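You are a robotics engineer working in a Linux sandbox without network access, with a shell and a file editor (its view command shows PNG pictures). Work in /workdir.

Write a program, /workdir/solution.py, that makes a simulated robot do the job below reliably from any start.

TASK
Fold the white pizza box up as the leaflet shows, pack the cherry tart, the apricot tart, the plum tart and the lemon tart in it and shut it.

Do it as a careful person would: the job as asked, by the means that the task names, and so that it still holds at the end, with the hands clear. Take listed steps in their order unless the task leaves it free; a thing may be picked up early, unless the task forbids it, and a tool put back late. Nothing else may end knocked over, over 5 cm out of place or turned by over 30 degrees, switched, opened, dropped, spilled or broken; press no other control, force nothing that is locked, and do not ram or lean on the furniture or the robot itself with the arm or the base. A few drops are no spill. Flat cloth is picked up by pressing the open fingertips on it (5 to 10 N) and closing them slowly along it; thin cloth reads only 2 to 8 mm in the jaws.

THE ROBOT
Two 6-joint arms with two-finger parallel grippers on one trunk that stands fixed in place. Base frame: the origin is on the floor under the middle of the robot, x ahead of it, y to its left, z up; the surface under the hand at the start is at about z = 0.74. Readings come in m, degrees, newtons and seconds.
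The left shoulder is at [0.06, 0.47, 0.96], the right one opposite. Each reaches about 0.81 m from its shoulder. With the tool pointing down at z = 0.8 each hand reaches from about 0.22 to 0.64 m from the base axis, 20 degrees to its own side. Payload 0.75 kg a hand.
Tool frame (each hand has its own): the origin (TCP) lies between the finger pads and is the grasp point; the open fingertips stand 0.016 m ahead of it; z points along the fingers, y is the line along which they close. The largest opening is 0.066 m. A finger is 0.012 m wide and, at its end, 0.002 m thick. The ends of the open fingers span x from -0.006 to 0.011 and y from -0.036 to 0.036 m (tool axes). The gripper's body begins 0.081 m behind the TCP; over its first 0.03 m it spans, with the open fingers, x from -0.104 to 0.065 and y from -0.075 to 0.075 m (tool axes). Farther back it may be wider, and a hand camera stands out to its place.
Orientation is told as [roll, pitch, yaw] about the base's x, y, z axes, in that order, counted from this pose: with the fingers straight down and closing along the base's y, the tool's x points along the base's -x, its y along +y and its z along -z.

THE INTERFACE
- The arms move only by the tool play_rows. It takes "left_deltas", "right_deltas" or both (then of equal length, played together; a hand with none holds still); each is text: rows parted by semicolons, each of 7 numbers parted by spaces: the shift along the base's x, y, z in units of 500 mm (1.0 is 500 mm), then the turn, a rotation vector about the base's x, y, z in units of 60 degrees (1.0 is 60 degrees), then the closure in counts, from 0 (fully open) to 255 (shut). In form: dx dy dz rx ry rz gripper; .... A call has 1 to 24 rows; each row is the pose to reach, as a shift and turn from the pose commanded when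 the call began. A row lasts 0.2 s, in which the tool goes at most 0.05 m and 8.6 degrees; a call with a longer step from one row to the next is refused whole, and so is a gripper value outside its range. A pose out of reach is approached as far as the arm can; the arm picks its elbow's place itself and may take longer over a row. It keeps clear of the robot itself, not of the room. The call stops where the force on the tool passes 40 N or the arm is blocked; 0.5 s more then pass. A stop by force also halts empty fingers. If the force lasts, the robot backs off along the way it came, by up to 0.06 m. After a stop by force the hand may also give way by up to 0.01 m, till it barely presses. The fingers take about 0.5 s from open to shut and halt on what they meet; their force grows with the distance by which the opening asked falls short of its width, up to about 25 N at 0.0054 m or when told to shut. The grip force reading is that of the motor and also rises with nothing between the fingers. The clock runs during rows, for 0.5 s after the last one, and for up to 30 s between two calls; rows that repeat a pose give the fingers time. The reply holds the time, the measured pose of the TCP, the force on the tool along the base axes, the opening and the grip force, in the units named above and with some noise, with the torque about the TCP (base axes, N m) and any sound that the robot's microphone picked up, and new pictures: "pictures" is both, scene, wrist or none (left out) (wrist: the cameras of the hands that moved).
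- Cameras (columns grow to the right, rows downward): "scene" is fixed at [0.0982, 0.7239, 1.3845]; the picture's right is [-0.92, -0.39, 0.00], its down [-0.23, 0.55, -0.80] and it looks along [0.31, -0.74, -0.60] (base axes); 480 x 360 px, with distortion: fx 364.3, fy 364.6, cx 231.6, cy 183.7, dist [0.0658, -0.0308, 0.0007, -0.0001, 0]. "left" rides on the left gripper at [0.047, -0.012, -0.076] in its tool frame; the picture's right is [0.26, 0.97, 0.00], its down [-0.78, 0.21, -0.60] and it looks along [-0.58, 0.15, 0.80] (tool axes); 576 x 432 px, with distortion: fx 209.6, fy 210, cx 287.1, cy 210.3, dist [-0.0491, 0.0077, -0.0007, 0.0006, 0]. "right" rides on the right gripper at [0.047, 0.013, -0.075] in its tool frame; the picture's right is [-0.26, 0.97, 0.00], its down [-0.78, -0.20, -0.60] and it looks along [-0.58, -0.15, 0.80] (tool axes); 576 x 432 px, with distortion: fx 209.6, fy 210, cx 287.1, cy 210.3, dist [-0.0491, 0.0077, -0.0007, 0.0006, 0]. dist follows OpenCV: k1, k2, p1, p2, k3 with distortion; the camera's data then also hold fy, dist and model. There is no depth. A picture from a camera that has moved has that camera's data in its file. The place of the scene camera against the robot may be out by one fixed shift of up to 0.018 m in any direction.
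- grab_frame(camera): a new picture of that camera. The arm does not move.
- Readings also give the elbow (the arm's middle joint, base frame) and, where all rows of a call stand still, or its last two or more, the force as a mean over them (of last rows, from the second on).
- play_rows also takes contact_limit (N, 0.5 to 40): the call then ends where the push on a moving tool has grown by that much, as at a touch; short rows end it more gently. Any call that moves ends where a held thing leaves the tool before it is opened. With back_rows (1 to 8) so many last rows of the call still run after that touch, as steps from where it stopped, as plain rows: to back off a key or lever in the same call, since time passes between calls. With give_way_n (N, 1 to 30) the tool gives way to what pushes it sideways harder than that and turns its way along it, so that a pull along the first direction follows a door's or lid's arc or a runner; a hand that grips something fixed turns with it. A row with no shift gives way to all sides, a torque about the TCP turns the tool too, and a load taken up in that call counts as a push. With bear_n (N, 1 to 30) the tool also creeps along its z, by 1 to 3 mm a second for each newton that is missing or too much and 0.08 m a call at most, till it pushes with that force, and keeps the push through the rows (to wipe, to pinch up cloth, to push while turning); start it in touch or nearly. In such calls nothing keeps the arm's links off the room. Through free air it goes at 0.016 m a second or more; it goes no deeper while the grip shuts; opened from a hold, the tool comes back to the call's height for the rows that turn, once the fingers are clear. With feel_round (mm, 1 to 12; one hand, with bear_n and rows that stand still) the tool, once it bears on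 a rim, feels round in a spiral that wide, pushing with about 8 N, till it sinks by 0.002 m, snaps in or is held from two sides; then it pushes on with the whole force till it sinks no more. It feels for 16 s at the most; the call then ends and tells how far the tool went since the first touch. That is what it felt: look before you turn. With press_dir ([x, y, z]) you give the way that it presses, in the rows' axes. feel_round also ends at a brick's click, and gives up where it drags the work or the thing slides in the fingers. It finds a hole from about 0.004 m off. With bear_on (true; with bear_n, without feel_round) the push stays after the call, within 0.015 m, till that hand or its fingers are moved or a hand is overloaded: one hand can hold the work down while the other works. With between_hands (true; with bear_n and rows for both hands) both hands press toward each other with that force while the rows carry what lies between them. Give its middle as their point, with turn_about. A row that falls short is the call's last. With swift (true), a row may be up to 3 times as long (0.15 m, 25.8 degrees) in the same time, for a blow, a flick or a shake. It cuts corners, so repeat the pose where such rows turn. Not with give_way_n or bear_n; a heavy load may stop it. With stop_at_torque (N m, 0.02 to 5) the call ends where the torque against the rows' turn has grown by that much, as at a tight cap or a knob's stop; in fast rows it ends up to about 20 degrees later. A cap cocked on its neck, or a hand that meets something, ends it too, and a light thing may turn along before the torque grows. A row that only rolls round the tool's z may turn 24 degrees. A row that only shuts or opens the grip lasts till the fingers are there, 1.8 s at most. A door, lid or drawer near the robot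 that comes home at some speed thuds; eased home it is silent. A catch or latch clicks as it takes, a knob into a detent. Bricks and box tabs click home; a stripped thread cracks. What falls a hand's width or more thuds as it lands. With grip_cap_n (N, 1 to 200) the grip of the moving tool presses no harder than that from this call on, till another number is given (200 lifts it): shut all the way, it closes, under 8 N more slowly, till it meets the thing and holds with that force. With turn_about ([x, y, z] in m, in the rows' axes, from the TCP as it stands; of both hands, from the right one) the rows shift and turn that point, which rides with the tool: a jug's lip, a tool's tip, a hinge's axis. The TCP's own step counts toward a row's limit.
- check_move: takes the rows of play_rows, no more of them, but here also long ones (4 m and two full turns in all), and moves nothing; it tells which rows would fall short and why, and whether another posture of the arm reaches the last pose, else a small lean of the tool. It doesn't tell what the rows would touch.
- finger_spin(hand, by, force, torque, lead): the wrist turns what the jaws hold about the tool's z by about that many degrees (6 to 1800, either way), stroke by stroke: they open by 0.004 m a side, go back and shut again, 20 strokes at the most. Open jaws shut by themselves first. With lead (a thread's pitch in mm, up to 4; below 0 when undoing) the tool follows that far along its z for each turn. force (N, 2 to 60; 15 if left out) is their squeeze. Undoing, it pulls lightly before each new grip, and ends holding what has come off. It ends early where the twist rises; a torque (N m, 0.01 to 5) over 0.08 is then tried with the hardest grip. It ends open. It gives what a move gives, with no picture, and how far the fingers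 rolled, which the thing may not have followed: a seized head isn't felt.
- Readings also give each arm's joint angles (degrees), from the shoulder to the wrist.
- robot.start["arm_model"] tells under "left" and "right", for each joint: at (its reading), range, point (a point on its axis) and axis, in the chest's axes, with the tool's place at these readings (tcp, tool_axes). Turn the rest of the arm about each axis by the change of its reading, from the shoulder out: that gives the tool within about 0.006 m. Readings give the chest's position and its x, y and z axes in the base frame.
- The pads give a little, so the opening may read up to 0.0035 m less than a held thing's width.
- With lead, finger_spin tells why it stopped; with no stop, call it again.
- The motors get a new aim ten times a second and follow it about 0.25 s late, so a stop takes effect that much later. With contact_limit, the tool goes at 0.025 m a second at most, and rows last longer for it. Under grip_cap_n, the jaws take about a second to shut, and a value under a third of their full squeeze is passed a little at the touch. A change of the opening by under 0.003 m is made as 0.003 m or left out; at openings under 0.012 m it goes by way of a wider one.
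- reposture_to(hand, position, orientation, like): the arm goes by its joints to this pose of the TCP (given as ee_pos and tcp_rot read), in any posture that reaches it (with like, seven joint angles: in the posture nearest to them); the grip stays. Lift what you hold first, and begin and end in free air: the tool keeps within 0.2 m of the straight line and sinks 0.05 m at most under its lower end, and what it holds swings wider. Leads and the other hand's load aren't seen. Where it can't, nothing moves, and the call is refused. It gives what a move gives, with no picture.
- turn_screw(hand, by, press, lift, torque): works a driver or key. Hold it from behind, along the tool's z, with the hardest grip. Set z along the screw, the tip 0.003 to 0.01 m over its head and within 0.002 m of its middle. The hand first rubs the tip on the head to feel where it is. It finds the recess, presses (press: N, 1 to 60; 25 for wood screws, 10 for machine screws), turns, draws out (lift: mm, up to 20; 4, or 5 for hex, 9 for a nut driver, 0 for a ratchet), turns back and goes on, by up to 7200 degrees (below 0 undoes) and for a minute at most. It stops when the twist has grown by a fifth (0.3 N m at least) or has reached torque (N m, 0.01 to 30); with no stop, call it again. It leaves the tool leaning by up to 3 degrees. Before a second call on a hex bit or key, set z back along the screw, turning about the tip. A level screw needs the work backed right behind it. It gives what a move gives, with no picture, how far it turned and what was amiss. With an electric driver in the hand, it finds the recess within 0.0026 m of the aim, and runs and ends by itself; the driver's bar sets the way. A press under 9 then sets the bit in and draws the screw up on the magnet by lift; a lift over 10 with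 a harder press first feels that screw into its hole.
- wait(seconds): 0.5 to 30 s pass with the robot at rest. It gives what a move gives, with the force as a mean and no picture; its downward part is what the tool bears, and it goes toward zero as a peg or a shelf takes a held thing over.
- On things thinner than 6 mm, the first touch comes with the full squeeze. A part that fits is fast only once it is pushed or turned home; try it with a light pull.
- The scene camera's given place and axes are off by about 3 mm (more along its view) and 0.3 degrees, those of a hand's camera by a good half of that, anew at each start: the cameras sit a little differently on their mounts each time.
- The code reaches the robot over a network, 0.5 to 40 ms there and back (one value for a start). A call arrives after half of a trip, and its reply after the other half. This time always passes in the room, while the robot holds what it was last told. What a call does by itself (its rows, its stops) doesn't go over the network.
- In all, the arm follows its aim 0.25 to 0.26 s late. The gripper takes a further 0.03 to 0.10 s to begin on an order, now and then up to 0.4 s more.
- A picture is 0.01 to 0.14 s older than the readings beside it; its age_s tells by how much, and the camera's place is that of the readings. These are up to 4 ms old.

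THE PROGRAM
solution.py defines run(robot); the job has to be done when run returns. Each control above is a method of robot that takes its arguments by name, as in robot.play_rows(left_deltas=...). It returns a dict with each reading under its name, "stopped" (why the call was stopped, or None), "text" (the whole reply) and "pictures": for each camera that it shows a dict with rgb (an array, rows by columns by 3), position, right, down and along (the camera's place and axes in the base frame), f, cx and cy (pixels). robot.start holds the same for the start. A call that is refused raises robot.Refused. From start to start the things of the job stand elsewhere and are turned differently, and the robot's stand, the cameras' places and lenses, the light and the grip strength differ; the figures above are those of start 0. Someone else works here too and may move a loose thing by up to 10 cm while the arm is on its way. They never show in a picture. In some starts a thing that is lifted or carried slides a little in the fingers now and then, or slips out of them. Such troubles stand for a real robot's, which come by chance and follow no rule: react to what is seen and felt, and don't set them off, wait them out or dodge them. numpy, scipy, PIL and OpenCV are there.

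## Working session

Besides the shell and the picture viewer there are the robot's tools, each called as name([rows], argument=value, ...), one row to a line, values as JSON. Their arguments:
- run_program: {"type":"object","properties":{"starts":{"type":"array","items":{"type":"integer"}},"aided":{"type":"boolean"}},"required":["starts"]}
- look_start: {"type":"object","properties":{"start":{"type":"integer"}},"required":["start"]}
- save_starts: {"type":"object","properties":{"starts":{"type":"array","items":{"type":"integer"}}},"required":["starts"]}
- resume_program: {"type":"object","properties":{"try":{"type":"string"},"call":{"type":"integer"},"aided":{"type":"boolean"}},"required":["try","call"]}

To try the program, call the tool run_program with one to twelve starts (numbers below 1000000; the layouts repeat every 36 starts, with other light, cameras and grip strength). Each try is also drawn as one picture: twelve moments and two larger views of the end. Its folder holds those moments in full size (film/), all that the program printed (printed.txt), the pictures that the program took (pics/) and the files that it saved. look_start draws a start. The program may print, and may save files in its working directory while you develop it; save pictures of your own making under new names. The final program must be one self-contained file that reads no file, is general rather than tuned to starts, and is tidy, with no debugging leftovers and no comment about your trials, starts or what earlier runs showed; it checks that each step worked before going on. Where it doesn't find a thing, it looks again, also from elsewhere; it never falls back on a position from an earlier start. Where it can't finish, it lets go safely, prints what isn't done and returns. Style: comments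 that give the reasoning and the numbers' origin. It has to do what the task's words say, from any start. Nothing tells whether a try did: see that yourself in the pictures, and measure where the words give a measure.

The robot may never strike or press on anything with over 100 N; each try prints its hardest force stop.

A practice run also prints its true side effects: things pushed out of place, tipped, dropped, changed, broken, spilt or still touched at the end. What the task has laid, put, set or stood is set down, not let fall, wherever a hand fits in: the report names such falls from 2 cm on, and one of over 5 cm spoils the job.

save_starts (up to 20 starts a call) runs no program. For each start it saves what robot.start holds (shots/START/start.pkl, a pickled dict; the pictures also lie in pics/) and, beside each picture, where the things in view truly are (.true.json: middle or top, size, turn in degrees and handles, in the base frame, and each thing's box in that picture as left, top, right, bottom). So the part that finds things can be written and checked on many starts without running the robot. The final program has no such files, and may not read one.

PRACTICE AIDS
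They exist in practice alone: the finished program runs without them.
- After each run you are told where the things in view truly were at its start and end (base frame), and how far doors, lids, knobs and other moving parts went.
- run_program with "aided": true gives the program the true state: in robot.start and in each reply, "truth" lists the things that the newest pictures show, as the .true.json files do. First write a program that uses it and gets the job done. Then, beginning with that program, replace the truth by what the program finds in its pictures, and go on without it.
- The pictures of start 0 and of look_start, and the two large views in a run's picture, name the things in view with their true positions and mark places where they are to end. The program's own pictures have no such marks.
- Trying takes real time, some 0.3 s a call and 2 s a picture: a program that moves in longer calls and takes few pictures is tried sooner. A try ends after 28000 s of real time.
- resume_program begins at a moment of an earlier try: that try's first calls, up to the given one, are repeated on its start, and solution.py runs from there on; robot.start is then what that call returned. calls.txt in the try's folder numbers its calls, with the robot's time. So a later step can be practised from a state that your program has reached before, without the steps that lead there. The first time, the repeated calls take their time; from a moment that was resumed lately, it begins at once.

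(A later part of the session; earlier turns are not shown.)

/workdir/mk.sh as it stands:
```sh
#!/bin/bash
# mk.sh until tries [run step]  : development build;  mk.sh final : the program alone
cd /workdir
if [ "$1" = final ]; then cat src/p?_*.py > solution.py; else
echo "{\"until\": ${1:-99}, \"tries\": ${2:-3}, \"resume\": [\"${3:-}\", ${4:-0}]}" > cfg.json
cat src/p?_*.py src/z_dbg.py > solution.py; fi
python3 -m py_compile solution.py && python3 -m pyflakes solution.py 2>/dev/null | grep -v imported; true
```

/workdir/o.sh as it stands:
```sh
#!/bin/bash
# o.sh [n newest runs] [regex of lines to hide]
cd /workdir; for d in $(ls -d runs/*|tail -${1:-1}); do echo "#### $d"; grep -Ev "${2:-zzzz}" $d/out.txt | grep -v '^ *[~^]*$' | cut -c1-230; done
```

```bash
cd /workdir && cat src/p6_job.py; cat src/z_dbg.py
```

```text
# ---------------------------------------------------------------------------------------------
# The job.

# Where the box is worked on (with the lid to the left): here both arms reach all round it with
# their elbows well bent.
STATION = np.array([0.40, -0.05])
# What the blank and the hands low down take up there, as (half width, least y, most y) in mm
WORK_SPACE = ((150, -205, 372), (45, -380, 392))
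# Places of the tarts in the box, far one first; the fingers go into the gaps between them
LID_END_PLACES, FRONT_END_PLACES = ((35, 36), (-33, 36)), ((33, -30), (-33, -30))
GRASP_HEIGHT = 9        # mm: low on the cup, clear of the table
TART_GRIP = 3           # N: a tart weighs about 0.4 N and would keep a dent from 7 N on


class Job(Rig):
    def __init__(self, robot):
        super().__init__(robot)
        self.packed = {}                # name -> its place in the box

    @property
    def lid_hand(self):
        return self.hands["left" if self.world.sense > 0 else "right"]

    @property
    def front_hand(self):
        return self.hands["right" if self.world.sense > 0 else "left"]

    # ---- finding things

    def look_down(self, hand, point, z, opening=FULL_WIDTH):
        pose = hand.reaching(point, z, hand.best_lean((point, z)), opening)
        hand.fly(pose)
        hand.arrive(pose)

    def find_blank(self):
        """Find the flat blank anywhere in reach, and learn from it how the arms truly stand."""
        world = self.world
        views = [world.view(name, picture) for name, picture in self.robot.start["pictures"].items()]
        for lookout in ((0.42, 0.2), (0.34, 0.3), (0.5, 0.28), None):
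            world.x[PLACE][:2], world.x[YAW] = (0.42, 0), 0
            x, y, yaw = world.search(views, range(-88, 90, 4), 0.35, 0.02)
            # the blank's two ends look much alike from afar; its middle lies 83 mm from the floor's
            if self.locate(views, [(x, y, yaw), (x - 0.165 * np.sin(yaw), y + 0.165 * np.cos(yaw), yaw + np.pi)], 20):
                break
            if lookout is None:
                raise Failed("the blank is not in sight")
            for hand in self.hands.values():
                self.look_down(hand, np.multiply(lookout, (1, hand.side)), 220)
            views = self.views("scene", *HANDS)

    def calibrate(self):
        """Look at the blank from high and from low, there with the fingertips before the card."""
        spots = self.drag_spots()
        for hand, spot in spots.items():
            self.look_down(hand, self.world.at(*spot), 190)
        self.observe("scene", *HANDS)
        for z in (70, 45):
            self.move({hand: [hand.reaching(self.world.at(*spot), z, hand.best_lean((self.world.at(*spot), z)), FULL_WIDTH)]
                       for hand, spot in spots.items()})
            for view in self.observe(*[hand.name for hand in spots]):
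                view.arm.learn()
                if self.world.sight_fingertips(view):
                    del spots[self.hands[view.arm.name]]
            if not spots:
                break

    def find_box_again(self):
        """Look for the box, folded as it is, up to 0.15 m from where it was."""
        world = self.world
        for away in (210, 130):
            z = max(200, world.top() + 70)
            self.look_down(self.front_hand, world.at(-20, -away), z)
            self.lid_hand.rise(z)
            self.look_down(self.lid_hand, world.at(-20, away + 130), z)
            views = self.views("scene", *HANDS)
            if self.locate(views, [(*world.x[PLACE][:2], world.x[YAW]), world.search(views, range(-32, 33, 4), 0.15, 0.005)], 8):
                return
        raise Failed("the box is not in sight")

    def find_tart(self, name):
        """Where a tart is; if that isn't known, each hand searches its own side of the table."""
        z = max(230, self.world.top() + 50)
        lookouts = [(hand, np.array([x, y * hand.side])) for x, y in ((0.48, 0.42), (0.33, 0.42), (0.58, 0.34), (0.42, 0.25))
                    for hand in self.hands.values()]
        # the red and the purple tart are tried on the left first only to save time
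        for hand, point in sorted(lookouts, key=lambda lookout: (lookout[0].side > 0) != (name in ("cherry", "plum"))):
            if name in self.tarts:
                break
            hand.rise(z)
            self.look_down(hand, point, z)
            self.note_tarts(self.views(hand.name, "scene"))
        if name not in self.tarts:
            raise Failed(f"the {name} tart is not in sight")
        return self.tarts[name][0]

    # ---- handling tarts

    def hand_for(self, point):
        return self.hands["left" if point[1] > self.world.at(0, 40)[1] else "right"]

    def grasp_pose(self, hand, point, lean):
        """Beside the robot's own shelf (x under 0.19) the jaws close along it and lean away from it."""
        pose = hand.reaching(point, GRASP_HEIGHT, lean, FULL_WIDTH)
        if point[0] < 0.28:
            pose = pose._replace(axes=frame([sin(lean), 0, -cos(lean)], np.array([0, 1.0, 0])))
        return pose.shifted(pose.axes[:, 2] * [1, 1, 0] * 8 * MM)

    def pick(self, hand, name, lean):
        """Look at a tart closely, follow it if it has been moved a little, and grip it gently."""
        point = self.find_tart(name)
        hand.rise(self.world.top() + 50)
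        hand.fly(self.grasp_pose(hand, point, lean).backed(130))
        for back in (100, 50, 50):
            hand.arrive(self.grasp_pose(hand, point, lean).backed(back), stride=20)
            views = self.views(hand.name)
            del self.tarts[name]
            self.note_tarts(views)
            point, shift = self.find_tart(name), np.linalg.norm(self.find_tart(name) - point)
            if shift > 35 * MM or hand.height > 130:
                raise Failed(f"the {name} tart has been moved")
            if back == 50 and shift < 6 * MM:
                break
        pose = self.grasp_pose(hand, point, lean)
        hand.move(pose.backed(30), pose, stride=10)
        hand.move(*[pose.opened(0)] * 6, cap=TART_GRIP)
        hand.move(pose.opened(0).raised(30), stride=15)
        self.check_held(hand, name)

    def check_held(self, hand, name):
        if not 38 < hand.width < 60:
            del self.tarts[name]
            raise Failed(f"the {name} tart is not in the fingers")

    def put(self, hand, name, pose, opening):
        """Lower a tart until it just bears on what is under it, and let go."""
        hand.arrive(pose.opened(0).raised(25), stride=15)
        self.check_held(hand, name)
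        hand.move(pose.opened(0).pressing(2), stride=6)
        hand.move(*[pose.opened(opening)] * 3, pose.opened(opening).raised(60), stride=10)

    def station(self):
        """Where the box should lie: (x, y, yaw)."""
        yaw = np.round(self.world.x[YAW] / np.pi) * np.pi
        return np.r_[STATION * [1, self.world.sense], yaw]

    def room(self, points):
        """Gap (mm) between tarts at these points and the space that the box and the hands need,
        on the box's whole way to its station."""
        now, gaps = np.r_[self.world.x[PLACE][:2], self.world.x[YAW]], []
        for t in np.linspace(0, 1, 7):
            *middle, yaw = now + t * (self.station() - now)
            x, y = ((np.atleast_2d(points) - middle) @ turn(UP * yaw)[:2, :2] / MM).T
            gaps += [np.hypot(np.maximum(np.abs(x) - half, 0), np.maximum(np.maximum(least - y, y - most), 0))
                     for half, least, most in WORK_SPACE[:1 + (t == 1)]]
        return np.min(gaps, 0) - TART_RADIUS / MM

    def handy(self, hand, point):
        """Whether a tart there can be taken with the small lean that packing needs."""
        return point[0] > 0.28 and hand.ease(hand.reaching(point, GRASP_HEIGHT, 16)) > 0

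    def clear_space(self):
        """Set aside every tart that is in the way or awkward to reach."""
        for name in [name for name in FILLINGS if name not in self.packed]:
            self.find_tart(name)
        for name in [name for name in FILLINGS if name not in self.packed]:
            point = self.find_tart(name)
            hand = self.hand_for(point)
            if self.room(point)[0] > 2 and self.handy(hand, point):
                continue
            # well within the table and short of the leaflet, which stands behind the blank
            spots = np.mgrid[0.35:0.6:0.01, 0.3:0.52:0.01].reshape(2, -1).T * [1, hand.side]
            others = np.array([middle for other, (middle, _) in self.tarts.items() if other != name] + [(0, 0)])
            tight = np.minimum(self.room(spots) - 20, np.linalg.norm(spots[:, None] - others, axis=2).min(1) / MM - 88)
            cost = np.linalg.norm(spots - point, axis=1) / MM - 20 * np.minimum(tight, 0)
            spot = next(spot for spot in spots[np.argsort(cost)] if self.handy(hand, spot))
            lean = -12 if point[0] < 0.28 else hand.best_lean((point, GRASP_HEIGHT), (spot, GRASP_HEIGHT))
            self.pick(hand, name, lean)
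            pose = self.grasp_pose(hand, spot, lean)
            hand.move(pose.opened(0).raised(30), stride=20)
            self.put(hand, name, pose, FULL_WIDTH)
            self.tarts[name] = spot, 5 * MM

    # ---- placing the box

    def drag_spots(self):
        """A flat spot for each hand's fingertips, not too near the robot's shelf."""
        front = -115 if self.world.angle("front") < 3 else -30
        return {hand: (np.clip((0.3 - self.world.at(0, y)[0]) / MM, 0, 50), y)
                for hand, y in ((self.front_hand, front), (self.lid_hand, 215))}

    def centre(self, slack=6):
        """Slide the box to its station under two fingertips, whose friction beats the table's."""
        world = self.world
        for _ in range(5):
            now = np.r_[world.x[PLACE][:2], world.x[YAW]]
            change = self.station() - now
            if np.linalg.norm(change[:2]) < slack * MM and abs(change[2]) < slack / 3 * DEG:
                return
            self.clear_space()
            starts = {}
            for hand, spot in self.drag_spots().items():
                end = self.station()[:2] + turn(UP * change[2])[:2, :2] @ (world.at(*spot) - world.at(0, 0))[:2]
                starts[hand] = spot, hand.best_lean((world.at(*spot), 3), (end, 3))
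                hand.fly(hand.reaching(world.at(*spot), 110, starts[hand][1]))
            self.move({hand: [hand.reaching(world.at(*spot), 60, lean)] for hand, (spot, lean) in starts.items()})
            self.observe(*HANDS)
            poses = {hand: hand.reaching(world.at(*spot), CARD / MM, lean) for hand, (spot, lean) in starts.items()}
            self.move({hand: [pose.raised(12)] for hand, pose in poses.items()}, 20)
            self.move({hand: [pose.pressing(8)] for hand, pose in poses.items()}, 5)
            middle, change, paths = world.at(0, 0), self.station() - np.r_[world.x[PLACE][:2], world.x[YAW]], {}
            for hand in poses:
                pose = hand.here()
                tips = [middle + t * np.r_[change[:2], 0] + turn(UP * change[2] * t) @ (pose.tip - middle) for t in np.linspace(0, 1, 5)]
                paths[hand] = [Pose(b, pose.axes, 0, 3.6 * unit(b - a) - 8 * UP) for a, b in zip(tips, tips[1:])]
            self.move(paths, 8)
            self.move({hand: [hand.here(), hand.here().raised(100)] for hand in poses}, 20)
            world.place(*self.station(), 12, 3)
            self.observe("scene", *HANDS)
        raise Failed("the box does not slide to its station")

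    # ---- folding

    def raise_side(self, s):
        """The far side is taken near its front end, which the arm reaches more easily."""
        Crease(self.front_hand, named("side", s), -60 if s > 0 else -20).set_to(74)

    def fold_ears(self, end, farthest=135, rest=60):
        holder, hand = (self.lid_hand, self.front_hand)[::1 if end == "front" else -1]
        e = -1 if end == "front" else 1
        hand.fly(hand.pose(0, e * 150, 120, -25 * e))
        holder.hold(0, *((30, -30, 20) if end == "front" else (-22, 25, 14)))
        hand.arrive(hand.pose(-30, e * 120, 90, -25 * e))
        self.observe(*HANDS)
        for s in SIDES:
            swing_ear(hand, end, s, 45, farthest, rest)
        hand.rise(100)

    def fold_front(self):
        world, hem = self.world, Hem(self.front_hand)
        self.lid_hand.hold(0, 30, -30, 20)
        if world.angle("top") < 40:
            if world.angle("front") + world.angle("top") + world.angle("inner") < 11:
                Crease(hem.hand, "inner").set_to(10)
            hem.hand.fly(hem.outer(-110, 110, 0, 30))
            hem.crease_top()
            self.observe(*HANDS)
            if world.doubt("top") > VAGUE or world.angle("top") < 40:
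                raise Failed("the top of the front wall is not creased")
        if world.angle("front") < 80:
            hem.hand.fly(hem.outer(-100, 115, -10, 30))
            hem.roll_over()
        else:
            hem.hand.fly(hem.outer(3, 110, 0))
            hem.hand.move(hem.outer(3, 60, 0, 0, 30), hem.outer(3, 9, 0, 0, 30), *[hem.outer(3, 9, 0)] * 4, stride=10, cap=FULL_GRIP)
        hem.lock()
        hem.press_home()
        if self.clicks < 1:
            raise Failed("the tabs have not clicked into their slots")
        self.lid_hand.unhold()

    def crease_wing(self, s):
        """A wing slides in past the side only if it stands at 87 degrees or more."""
        Crease(self.lid_hand, named("wing", s), 250).set_to(86.5)

    def crease_flap(self):
        """Only half creased, the flap springs against the inner wall, and that keeps the lid shut."""
        Crease(self.lid_hand, "flap").set_to(42)

    def behind_lid(self, angle):
        """The shut fingers on the outside of the lid, which turns with the back wall at this angle."""
        return self.lid_hand.pose(0, 96.6 + 205 * cos(angle) + 3 * sin(angle), 1.4 + 205 * sin(angle),
                                  -np.interp(angle, (60, 90), (55, 35)))

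    def on_lid(self, gape, r, hand=None, lean=-35):
        """The shut fingers r out on the lid, which gapes by this angle from the upright back wall."""
        return (hand or self.lid_hand).pose(0, 97.5 - r * cos(gape) + 3 * sin(gape), 49.4 + r * sin(gape) + 2.6 * cos(gape), lean)

    def lid_slope(self):
        return self.world.angle("back") + 0.8 * self.world.angle("lid")

    def get_behind_lid(self):
        hand, pose = self.lid_hand, self.behind_lid(self.lid_slope() - 10)
        hand.rise(self.world.top() + 50)
        hand.fly(pose.backed(110).raised(max(self.world.top() - 70, 60)))
        hand.move(pose.backed(110), cap=FULL_GRIP)
        hand.arrive(pose)

    def raise_lid(self):
        """Lift the lid by a wing until a finger fits behind it, then push the back wall upright."""
        world, hand = self.world, self.lid_hand
        self.front_hand.hold(0, -22, 25, 14)

        def on_wing(angle, opening=0):
            return hand.pose(-87.6, 96.6 + 172 * cos(angle) - 20 * sin(angle), 1.4 + 172 * sin(angle) + 20 * cos(angle),
                             0.3 * angle - 10, opening, crosswise=True)

        if world.angle("back") < 13:
            hand.fly(on_wing(0, 24).raised(90))
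            hand.arrive(on_wing(self.lid_slope(), 24).raised(40))
            self.observe(hand.name)
            start = max(self.lid_slope(), 0)
            hand.move(on_wing(start, 24), *[on_wing(start)] * 4, stride=20, cap=12)
            if not 1.2 < hand.width < 5:
                raise Failed("the wing is not between the fingers")
            world.expect("back", 18, 13)
            world.expect("lid", 4, 3)
            hand.move(*map(on_wing, np.linspace(start, 70, 15)[1:]), stride=20)
            hand.move(*map(on_wing, range(65, 19, -5)), *[on_wing(20, 24)] * 2, on_wing(20, 24).backed(80), stride=20)
            self.observe(*HANDS)
            if world.doubt("back") > VAGUE or world.angle("back") < 13:
                raise Failed("the lid does not stay lifted")
        self.get_behind_lid()
        world.expect("back", 35, 13)
        hand.move(*map(self.behind_lid, np.linspace(self.lid_slope() - 15, 90, 15)), *[self.on_lid(gape, 150) for gape in (85, 80, 75, 70)], stride=20)
        hand.move(*map(self.behind_lid, (90, 75, 60, 45, 30)), self.behind_lid(27).backed(90), stride=20)
        self.front_hand.unhold()
        self.observe("scene", self.front_hand.name)
        if world.doubt("back") > VAGUE or world.angle("back") < 25:
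            raise Failed("the back wall does not stay up")
        hand.park()

    # ---- packing and shutting

    def pack(self, name):
        world = self.world
        self.clear_space()
        hand = self.hand_for(self.find_tart(name))
        other = self.front_hand if hand is self.lid_hand else self.lid_hand
        if abs(other.here().tip[1]) < 0.3:
            other.park()
        places = LID_END_PLACES + FRONT_END_PLACES if hand is self.lid_hand else FRONT_END_PLACES + LID_END_PLACES
        place = next(place for place in places if place not in self.packed.values())
        lean = min(hand.best_lean((self.find_tart(name), GRASP_HEIGHT), (world.at(*place), GRASP_HEIGHT)), 20)
        self.pick(hand, name, lean)

        def goal():
            return self.grasp_pose(hand, world.at(*place), lean).raised(CARD / MM).opened(0)

        # as low as can be: the one hand has to pass over the raised lid, the other over the front wall
        if hand is self.lid_hand:
            high = world.top() + 30
            way = [hand.here().raised(high - 30), goal().raised(high).shifted(world.towards(0, 0.12))]
        else:
            way = [hand.here().raised(38)]
        hand.arrive(*way, goal().raised(65), stride=25)
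        self.check_held(hand, name)
        self.observe(hand.name, "scene")
        self.put(hand, name, goal(), 60)
        seen = find_tarts(self.views(hand.name)[0], TABLE + CARD).get(name)
        if seen is None or np.abs(world.local(np.r_[seen[0], TABLE])[:2]).max() > 62:
            raise Failed(f"the {name} tart is not seen in the box")
        self.packed[name] = place
        hand.move(*[pose.opened(60) for pose in way[::-1]])

    def shut(self):
        """One hand lowers the lid while the other bends the flap in, past the inner wall."""
        world, hand, front = self.world, self.lid_hand, self.front_hand
        front.fly(front.pose(0, -190, 120, 24))
        front.move(front.pose(0, -190, 120, 24), cap=FULL_GRIP)
        self.observe("scene", front.name)
        self.get_behind_lid()
        hand.move(*map(self.behind_lid, np.linspace(self.lid_slope(), 90, 11)), stride=20)
        for name, angle, spread in (("back", 90, 2), ("lid", 59, 5)):
            world.expect(name, angle, spread)
        hand.arrive(*[self.on_lid(gape, np.interp(gape, (45, 65), (110, 150))) for gape in range(85, 29, -5)], stride=12)
        self.observe("scene", front.name)
        front.arrive(front.pose(0, -150, 118, 24), front.pose(0, -125, 92, 24), stride=20)
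        hand.move(self.on_lid(22, 60).pressing(2), stride=8)
        # Leaning by 24 degrees, the flank of the fingers is upright and bears on the flap's edge.
        # Each line: place of that flank, its push, the lid's gape and the press on the lid.
        for y, z, push, gape, press in ((-116, 91, 0, 22, 3), (-108, 88, 1, 22, 3), (-96, 70, 3, 22, 3), (-86, 66, 4, 22, 3),
                                        (-79, 63, 4, 22, 4), (-79, 57, 4, 15, 5), (-84, 55, 4, 9, 6), (-88, 56, 2, 3, 7)):
            aims = {front: front.pose(0, y - 2, z, 24)._replace(push=world.towards(0, push)), hand: self.on_lid(gape, 60).pressing(press)}
            self.move({h: [aim.shifted(h.bias)] for h, aim in aims.items()}, 5)
            for h, aim in aims.items():
                h.bias = h.bias + 0.6 * (aim.tip - h.here().tip)
        for name, angle in (("back", 87.5), ("lid", 93), ("flap", 86)):
            world.expect(name, angle, 4)
        front.move(front.pose(0, -104, 62, 24), front.pose(0, -104, 100, 24), stride=10)
        hand.move(hand.here(), hand.pose(0, 60, 90, -35), hand.pose(0, 160, 130, -35), stride=15)
        front.arrive(self.on_lid(12, 168, front, 24), stride=15)
        front.move(self.on_lid(2, 168, front, 24), self.on_lid(-1.5, 168, front, 24).pressing(3), stride=4)
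        front.arrive(self.on_lid(3, 168, front, 24), front.pose(-30, -170, 120, 24), stride=15)
        world.expect("lid", 80, 15)
        self.observe("scene", *HANDS)
        if world.doubt("lid") > VAGUE or world.angle("back") + world.angle("lid") < 177:
            raise Failed("the lid does not stay shut")

    # ---- the whole

    def steps(self):
        """(what is to be done, how, the hand that must be out of the way)"""
        yield "finding the blank", self.find_blank
        yield "learning how the arms stand", self.calibrate
        yield "placing the blank", self.centre
        for s in (1, -1):
            yield "raising the sides", self.with_room(self.lid_hand, self.raise_side, s)
        yield "folding the back ears in", self.with_room(None, self.fold_ears, "back")
        yield "folding the front ears in", self.with_room(None, self.fold_ears, "front")
        yield "folding and locking the front wall", self.fold_front
        for s in (1, -1):
            yield "folding the lid's wings", self.with_room(self.front_hand, self.crease_wing, s)
        yield "folding the lid's flap", self.with_room(self.front_hand, self.crease_flap)
        # the back wall would jam under ears that rest much short of square
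        yield "setting the back ears square", self.with_room(None, self.fold_ears, "back", 154, 86)
        yield "raising the back wall and the lid", self.raise_lid
        for name in FILLINGS:
            yield f"packing the {name} tart", lambda name=name: self.pack(name)
        yield "shutting the lid", self.shut

    def with_room(self, idle, step, *arguments):
        """The step, begun with the box at its station, the tarts clear and the idle hand parked."""
        def prepared():
            for hand in self.hands.values():
                if hand.arm.push.any():
                    hand.unhold()
            self.clear_space()
            self.centre(20)
            if idle and abs(idle.here().tip[1]) < 0.38:
                idle.park()
            step(*arguments)
        return prepared

    def let_go(self):
        for hand in sorted(self.hands.values(), key=lambda hand: hand.arm.push[2], reverse=True):
            for _ in range(3):
                try:
                    hand.withdraw()
                    break
                except Failed as trouble:
                    print(f"While letting go: {trouble}.")

    def attempt(self, what, step, tries=5):
        for k in range(tries):
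            try:
                if k and step != self.find_blank:
                    self.find_box_again()
                step()
                return True
            except Failed as trouble:
                print(f"While {what}: {trouble}.")
                self.let_go()
        return False

    def finish(self):
        self.let_go()
        for hand in self.hands.values():
            hand.park()


def run(robot):
    job = Job(robot)
    steps = job.steps()
    for what, step in steps:
        if not job.attempt(what, step):
            print("Not done:", ", ".join(dict.fromkeys([what] + [what for what, _ in steps])) + ".")
            break
    else:
        print("The box is folded, packed and shut.")
    try:
        job.finish()
    except Failed as trouble:
        print(f"While clearing the hands: {trouble}.")


# ======== development only ========
import sys, pickle, time, traceback, os, glob, json, copy
np.set_printoptions(precision=1, suppress=True, linewidth=220)
CFG = json.load(open('/workdir/cfg.json'))
TRUE = {'front': 'front wall', 'top': 'wall top', 'inner': 'inner wall', 'back': 'back wall', 'lid': 'lid', 'flap': 'lid flap'}
def true_name(n, sense):
    if n in TRUE: return 'white pizza box ' + TRUE[n]
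    lr = 'right' if (n[-1] == '+') == (sense > 0) else 'left'
    return 'white pizza box %s %s' % (lr, n[:-1].replace('wing', 'lid wing'))
def short(n): return n.replace('front ear', 'fe').replace('back ear', 'be')
class Proxy:
    def __init__(s, robot):
        s._r = robot; s.start = robot.start; s.Refused = robot.Refused; s.log = []; s.truth = {}; s.job = None; s.base = 0; s.pics = 0
        s.time = robot.start.get('time', 0); s.last = robot.start; s.seen(robot.start)
    def seen(s, rep):
        s.fresh = set()
        for t in rep.get('truth') or []:
            s.truth[t['name']] = t; s.fresh.add(t['name'])
    def n(s): return s.base + len(s.log)
    def __getattr__(s, name):
        def call(**kw):
            where = [f.name for f in traceback.extract_stack()[:-1] if f.name not in ('move', 'call', 'arrive', 'guide', 'views', '<listcomp>', 'prepared', 'attempt', 'run', '<lambda>', 'dbg_observe')][-2:]
            try: rep = getattr(s._r, name)(**kw)
            except Exception as e:
                s.log.append({'name': name, 'args': kw, 'rep': {}, 'refused': str(e), 'tag': where[-1]}); print('REFUSED', name, str(e)[:300]); raise
            s.log.append({'name': name, 'args': kw, 'rep': rep, 'tag': '/'.join(where)})
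            W = s.job.world
            s.log[-1]['state'] = dict(x=W.x.copy(), P=W.P.astype(np.float32) if rep.get('pictures') else None, level={h: s.job.hands[h].level for h in HANDS}, goal={h: a.goal.copy() for h, a in W.arms.items()})
            if rep.get('pictures'): s.seen(rep); s.pics += 1
            if 'left_ee_pos' in rep: s.last = rep
            if rep.get('stopped'): print(s.n(), 'STOPPED', where, rep['stopped'][:110])
            for line in rep.get('text', '').split('\n'):
                if 'heard' in line.lower() or 'reach' in line: print(s.n(), 'TEXT', where, line[:200])
            return rep
        return call
def true_angles(P):
    return {n: P.truth[true_name(n, P.job.world.sense)]['now'] for n in NAMES[1:] if true_name(n, P.job.world.sense) in P.truth}
def state_text(P, before):
    W = P.job.world; b = P.truth.get('white pizza box'); A = true_angles(P); txt = 'box %.0f %.0f %.1f' % (*W.x[PLACE][:2] / MM, W.x[YAW] / DEG)
    if b: txt += ' err %.1f %.1f %.1f' % (*(W.x[PLACE][:2] - b['centre'][:2]) / MM, (W.x[YAW] / DEG - b['yaw'] + 180) % 360 - 180)
    for k, n in enumerate(NAMES[1:], 1):
        if before[k] > 3.5 or n in A and abs(A[n] - W.angle(n)) > 4:
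            txt += ' %s=%.1f~%.0f' % (short(n), W.angle(n), W.doubt(n)) + ('(%s%.1f)' % ('' if true_name(n, W.sense) in P.fresh else '?', A[n]) if n in A else '')
    return txt
_fit = World.fit
def dbg_fit(self, views):
    before = np.sqrt(np.diag(self.P)[FOLDS]) / DEG; q = _fit(self, views); P = PROXY
    print(P.n(), ' ', P.log[-1]['tag'] if P.log else '', ''.join(v.arm.name[0] if v.arm else 's' for v in views), 'q%.2f' % q, state_text(P, before))
    return q
World.fit = dbg_fit
_sight = World.sight_fingertips
def dbg_sight(self, view):
    e = view.arm.errors[EYE_SHIFT].copy(); ok = _sight(self, view); print('   tips', view.arm.name, ok, e / MM, '->', view.arm.errors[EYE_SHIFT] / MM); return ok
World.sight_fingertips = dbg_sight
def run(robot):
    global PROXY
    sys.stdout = open('out.txt', 'w', buffering=1); t0 = time.time()
    P = PROXY = Proxy(robot); checks = {}; first = 0
    if 'arm_model' not in robot.start or robot.start.get('time', 0) > 0:
        run_dir, first = CFG['resume']
        c = pickle.load(open(glob.glob('/workdir/runs/%s*/checks.pkl' % run_dir)[0], 'rb'))[first]
        P.start = c['start']; job = Job(P); P.base = c['call']; P.truth = {**c['truth'], **P.truth}
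        job.world.x[:], job.world.P = c['x'], c['P']
        for k in ('tarts', 'clicks', 'packed'): setattr(job, k, c[k])
        for h, hand in job.hands.items():
            hand.level, hand.bias = c['hands'][h]
            for k, v in c['arms'][h].items(): setattr(hand.arm, k, v)
        start = c['start']
    else:
        job = Job(P); start = {k: v for k, v in robot.start.items() if k != 'pictures'}
    P.job = job
    try:
        for k, (what, step) in enumerate(job.steps()):
            if k < first: continue
            checks[k] = copy.deepcopy(dict(call=P.n(), start=start, x=job.world.x, P=job.world.P, tarts=job.tarts, clicks=job.clicks, packed=job.packed, truth=P.truth,
                hands={h: (v.level, v.bias) for h, v in job.hands.items()}, arms={h: {f: getattr(a, f) for f in ('goal', 'sent', 'way', 'trim', 'opening', 'push', 'q', 'reading', 'width')} for h, a in job.world.arms.items()}))
            print('== STEP', k, what, 'call', P.n(), 't%.0f' % P.last.get('time', 0), 'real %.0f' % (time.time() - t0), 'level %.1f %.1f' % tuple(h.level for h in job.hands.values()))
            if k >= CFG['until']: break
            if not job.attempt(what, step, CFG['tries']): print('GAVE UP'); break
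        else:
            print('DONE', P.n(), 'pics', P.pics, 'real %.0f' % (time.time() - t0), {short(n): round(a) for n, a in true_angles(P).items()}); job.finish()
    except Exception: print(traceback.format_exc())
    finally:
        pickle.dump({'start': robot.start, 'log': P.log, 'base': P.base}, open('log.pkl', 'wb')); pickle.dump(checks, open('checks.pkl', 'wb'))
```

```bash
cd /workdir && ./mk.sh 99 2 && cp -r src src_ctx9
```

```text
(no output)
```

run_program(starts=[8], aided=true)

```text
start 8: the program ran to its end; ended at 189 s after 116 calls; force stops 0; side effects: none; picture: runs/089_start8/film.png
truly, at the start (base frame, m): white pizza box middle [0.41, -0.125, 0.741], turned -2.0 degrees; cherry tart middle [0.361, 0.388, 0.751], turned -47.0 degrees; white pizza box inside top [0.41, -0.123, 0.743], turned -2.0 degrees; apricot tart middle [0.45, -0.415, 0.751], turned 57.0 degrees; plum tart middle [0.538, 0.393, 0.751], turned 169.0 degrees; lemon tart middle [0.56, -0.455, 0.751], turned -56.0 degrees; white pizza box inner wall middle [0.403, -0.3, 0.741], turned to 0.0 degrees (shut 90.0, open 0.0); white pizza box wall top middle [0.404, -0.273, 0.741], turned to -0.0 degrees (shut 90.0, open 0.0); white pizza box front wall middle [0.405, -0.246, 0.741], turned to -0.0 degrees (shut 90.0, open 0.0); white pizza box right front ear middle [0.52, -0.252, 0.741], turned to -0.0 degrees (shut 90.0, open 0.0); white pizza box left front ear middle [0.289, -0.243, 0.741], turned to -0.0 degrees (shut 90.0, open 0.0); white pizza box left back ear middle [0.299, -0.001, 0.741], turned to 0.0 degrees (shut 90.0, open 0.0); white pizza box left lid wing middle [0.313, 0.118, 0.741], turned to 0.0 degrees (shut 90.0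, open 0.0); white pizza box back wall middle [0.414, -0.004, 0.741], turned to -0.0 degrees (shut 90.0, open 0.0); white pizza box lid middle [0.418, 0.111, 0.741], turned to 0.0 degrees (shut 90.0, open 0.0); white pizza box right side middle [0.525, -0.129, 0.741], turned to 0.0 degrees (shut 90.0, open 0.0)
truly, at the end (base frame, m): white pizza box middle [0.377, -0.052, 0.741], turned -6.0 degrees; cherry tart middle [0.372, 0.396, 0.751], turned -46.0 degrees; white pizza box inside top [0.377, -0.05, 0.743], turned -6.0 degrees; plum tart middle [0.538, 0.393, 0.751], turned 169.0 degrees; white pizza box right side middle [0.49, -0.063, 0.751], turned to 22.8 degrees (shut 90.0, open 0.0); white pizza box right front ear middle [0.478, -0.185, 0.751], turned to 0.9 degrees (shut 90.0, open 0.0); white pizza box front wall middle [0.365, -0.172, 0.742], turned to 0.2 degrees (shut 90.0, open 0.0); white pizza box wall top middle [0.363, -0.199, 0.742], turned to 0.7 degrees (shut 90.0, open 0.0); white pizza box inner wall middle [0.36, -0.226, 0.742], turned to -0.0 degrees (shut 90.0, open 0.0); white pizza box right back ear middle [0.502, 0.057, 0.751], turned to 0.4 degrees (shut 90.0, open 0.0); white pizza box back wall middle [0.389, 0.068, 0.741], turned to -0.0 degrees (shut 90.0, open 0.0); pizza box leaflet middle [0.753, -0.059, 0.873], turned -103.0 degrees; white pizza box left side middle [0.262, -0.041, 0.742], turned to 0.0 degrees (shut 90.0, open 0.0); white pizza box left front ear middle [0.25, -0.162, 0.742], turned to 0.2 degrees (shut 90.0, open 0.0); white pizza box lid flap middle [0.411, 0.294, 0.742], turned to 0.2 degrees (shut 90.0, open 0.0); white pizza box left back ear middle [0.274, 0.079, 0.742], turned to 0.1 degrees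 (shut 90.0, open 0.0)
truly, parts that move: white pizza box inner wall turns from 90 (shut) to 0 (open) degrees: 0 at the start, 0 to 0 on the way, -0 at the end; white pizza box wall top turns from 90 (shut) to 0 (open) degrees: -0 at the start, -0 to 1 on the way, 0.7 at the end; white pizza box front wall turns from 90 (shut) to 0 (open) degrees: -0 at the start, -0.1 to 0.2 on the way, 0.2 at the end; white pizza box right front ear turns from 90 (shut) to 0 (open) degrees: -0 at the start, -0 to 1.3 on the way, 0.9 at the end; white pizza box left front ear turns from 90 (shut) to 0 (open) degrees: -0 at the start, -0 to 0.2 on the way, 0.2 at the end; white pizza box left back ear turns from 90 (shut) to 0 (open) degrees: 0 at the start, 0 to 0.1 on the way, 0.1 at the end; white pizza box left lid wing turns from 90 (shut) to 0 (open) degrees: 0 at the start, 0 to 0.2 on the way, 0.2 at the end; white pizza box back wall turns from 90 (shut) to 0 (open) degrees: -0 at the start, -0.1 to -0 on the way, -0 at the end
```

```bash
cd /workdir && ./o.sh
```

```text
#### runs/089_start8
== STEP 0 finding the blank call 0 t0 real 0 level 0.0 0.0
0    srl q0.65 box 418 -122 -1.7 err 7.9 3.1 0.3
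0    srl q0.17 box 411 35 179.6 err 1.2 160.4 -178.4
== STEP 1 learning how the arms stand call 0 t0 real 2 level 0.0 0.0
7   calibrate/observe slr q0.71 box 412 -119 -1.7 err 2.3 5.6 0.3
10   calibrate/observe rl q0.70 box 413 -119 -1.7 err 3.5 6.3 0.3
   tips right True [-0.4  0.1 -0.7] -> [ 5.2  1.  -4.7]
   tips left True [ 0.2 -0.   0.1] -> [ 4.7 -1.1 -4.7]
== STEP 2 placing the blank call 10 t10 real 9 level 0.0 0.0
43   centre/observe lr q0.80 box 408 -119 -1.8 err -2.1 6.0 0.2
50   centre/observe slr q0.72 box 404 -60 -0.1 err -3.5 6.3 -0.1
55   centre/observe lr q0.71 box 405 -59 -0.1 err -1.7 6.7 -0.1
62   centre/observe slr q0.74 box 401 -54 0.1 err -3.3 6.3 0.1
== STEP 3 raising the sides call 62 t80 real 54 level 0.0 0.0
66   measure/observe r q0.59 box 403 -53 -0.0 err -1.4 6.9 -0.0
74   measure/observe r q0.73 box 402 -53 -1.1 err 0.9 5.6 -0.1 side+=34.0~4(0.1)
While raising the sides: the side+ is not between the fingers.
89   <module>/find_box_again slr q0.65 box 381 -49 -4.0 err 1.5 5.4 -0.0 side+=12.1~3(?0.1)
89   <module>/find_box_again slr q0.58 box 378 -48 -4.0 err -1.0 6.5 -0.0 side+=17.9~4(?0.1)
93   measure/observe r q0.78 box 381 -49 -4.2 err 2.1 5.2 -0.2 side+=11.9~3(-0.0)
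101   measure/observe r q0.80 box 382 -49 -4.7 err 2.9 4.3 0.3 side+=-0.2~3(1.0)
112   measure/observe r q0.29 box 382 -48 -5.3 err 5.1 4.3 0.7 side+=29.4~3(22.8)
While raising the sides: the box is not where it was.
GAVE UP
```

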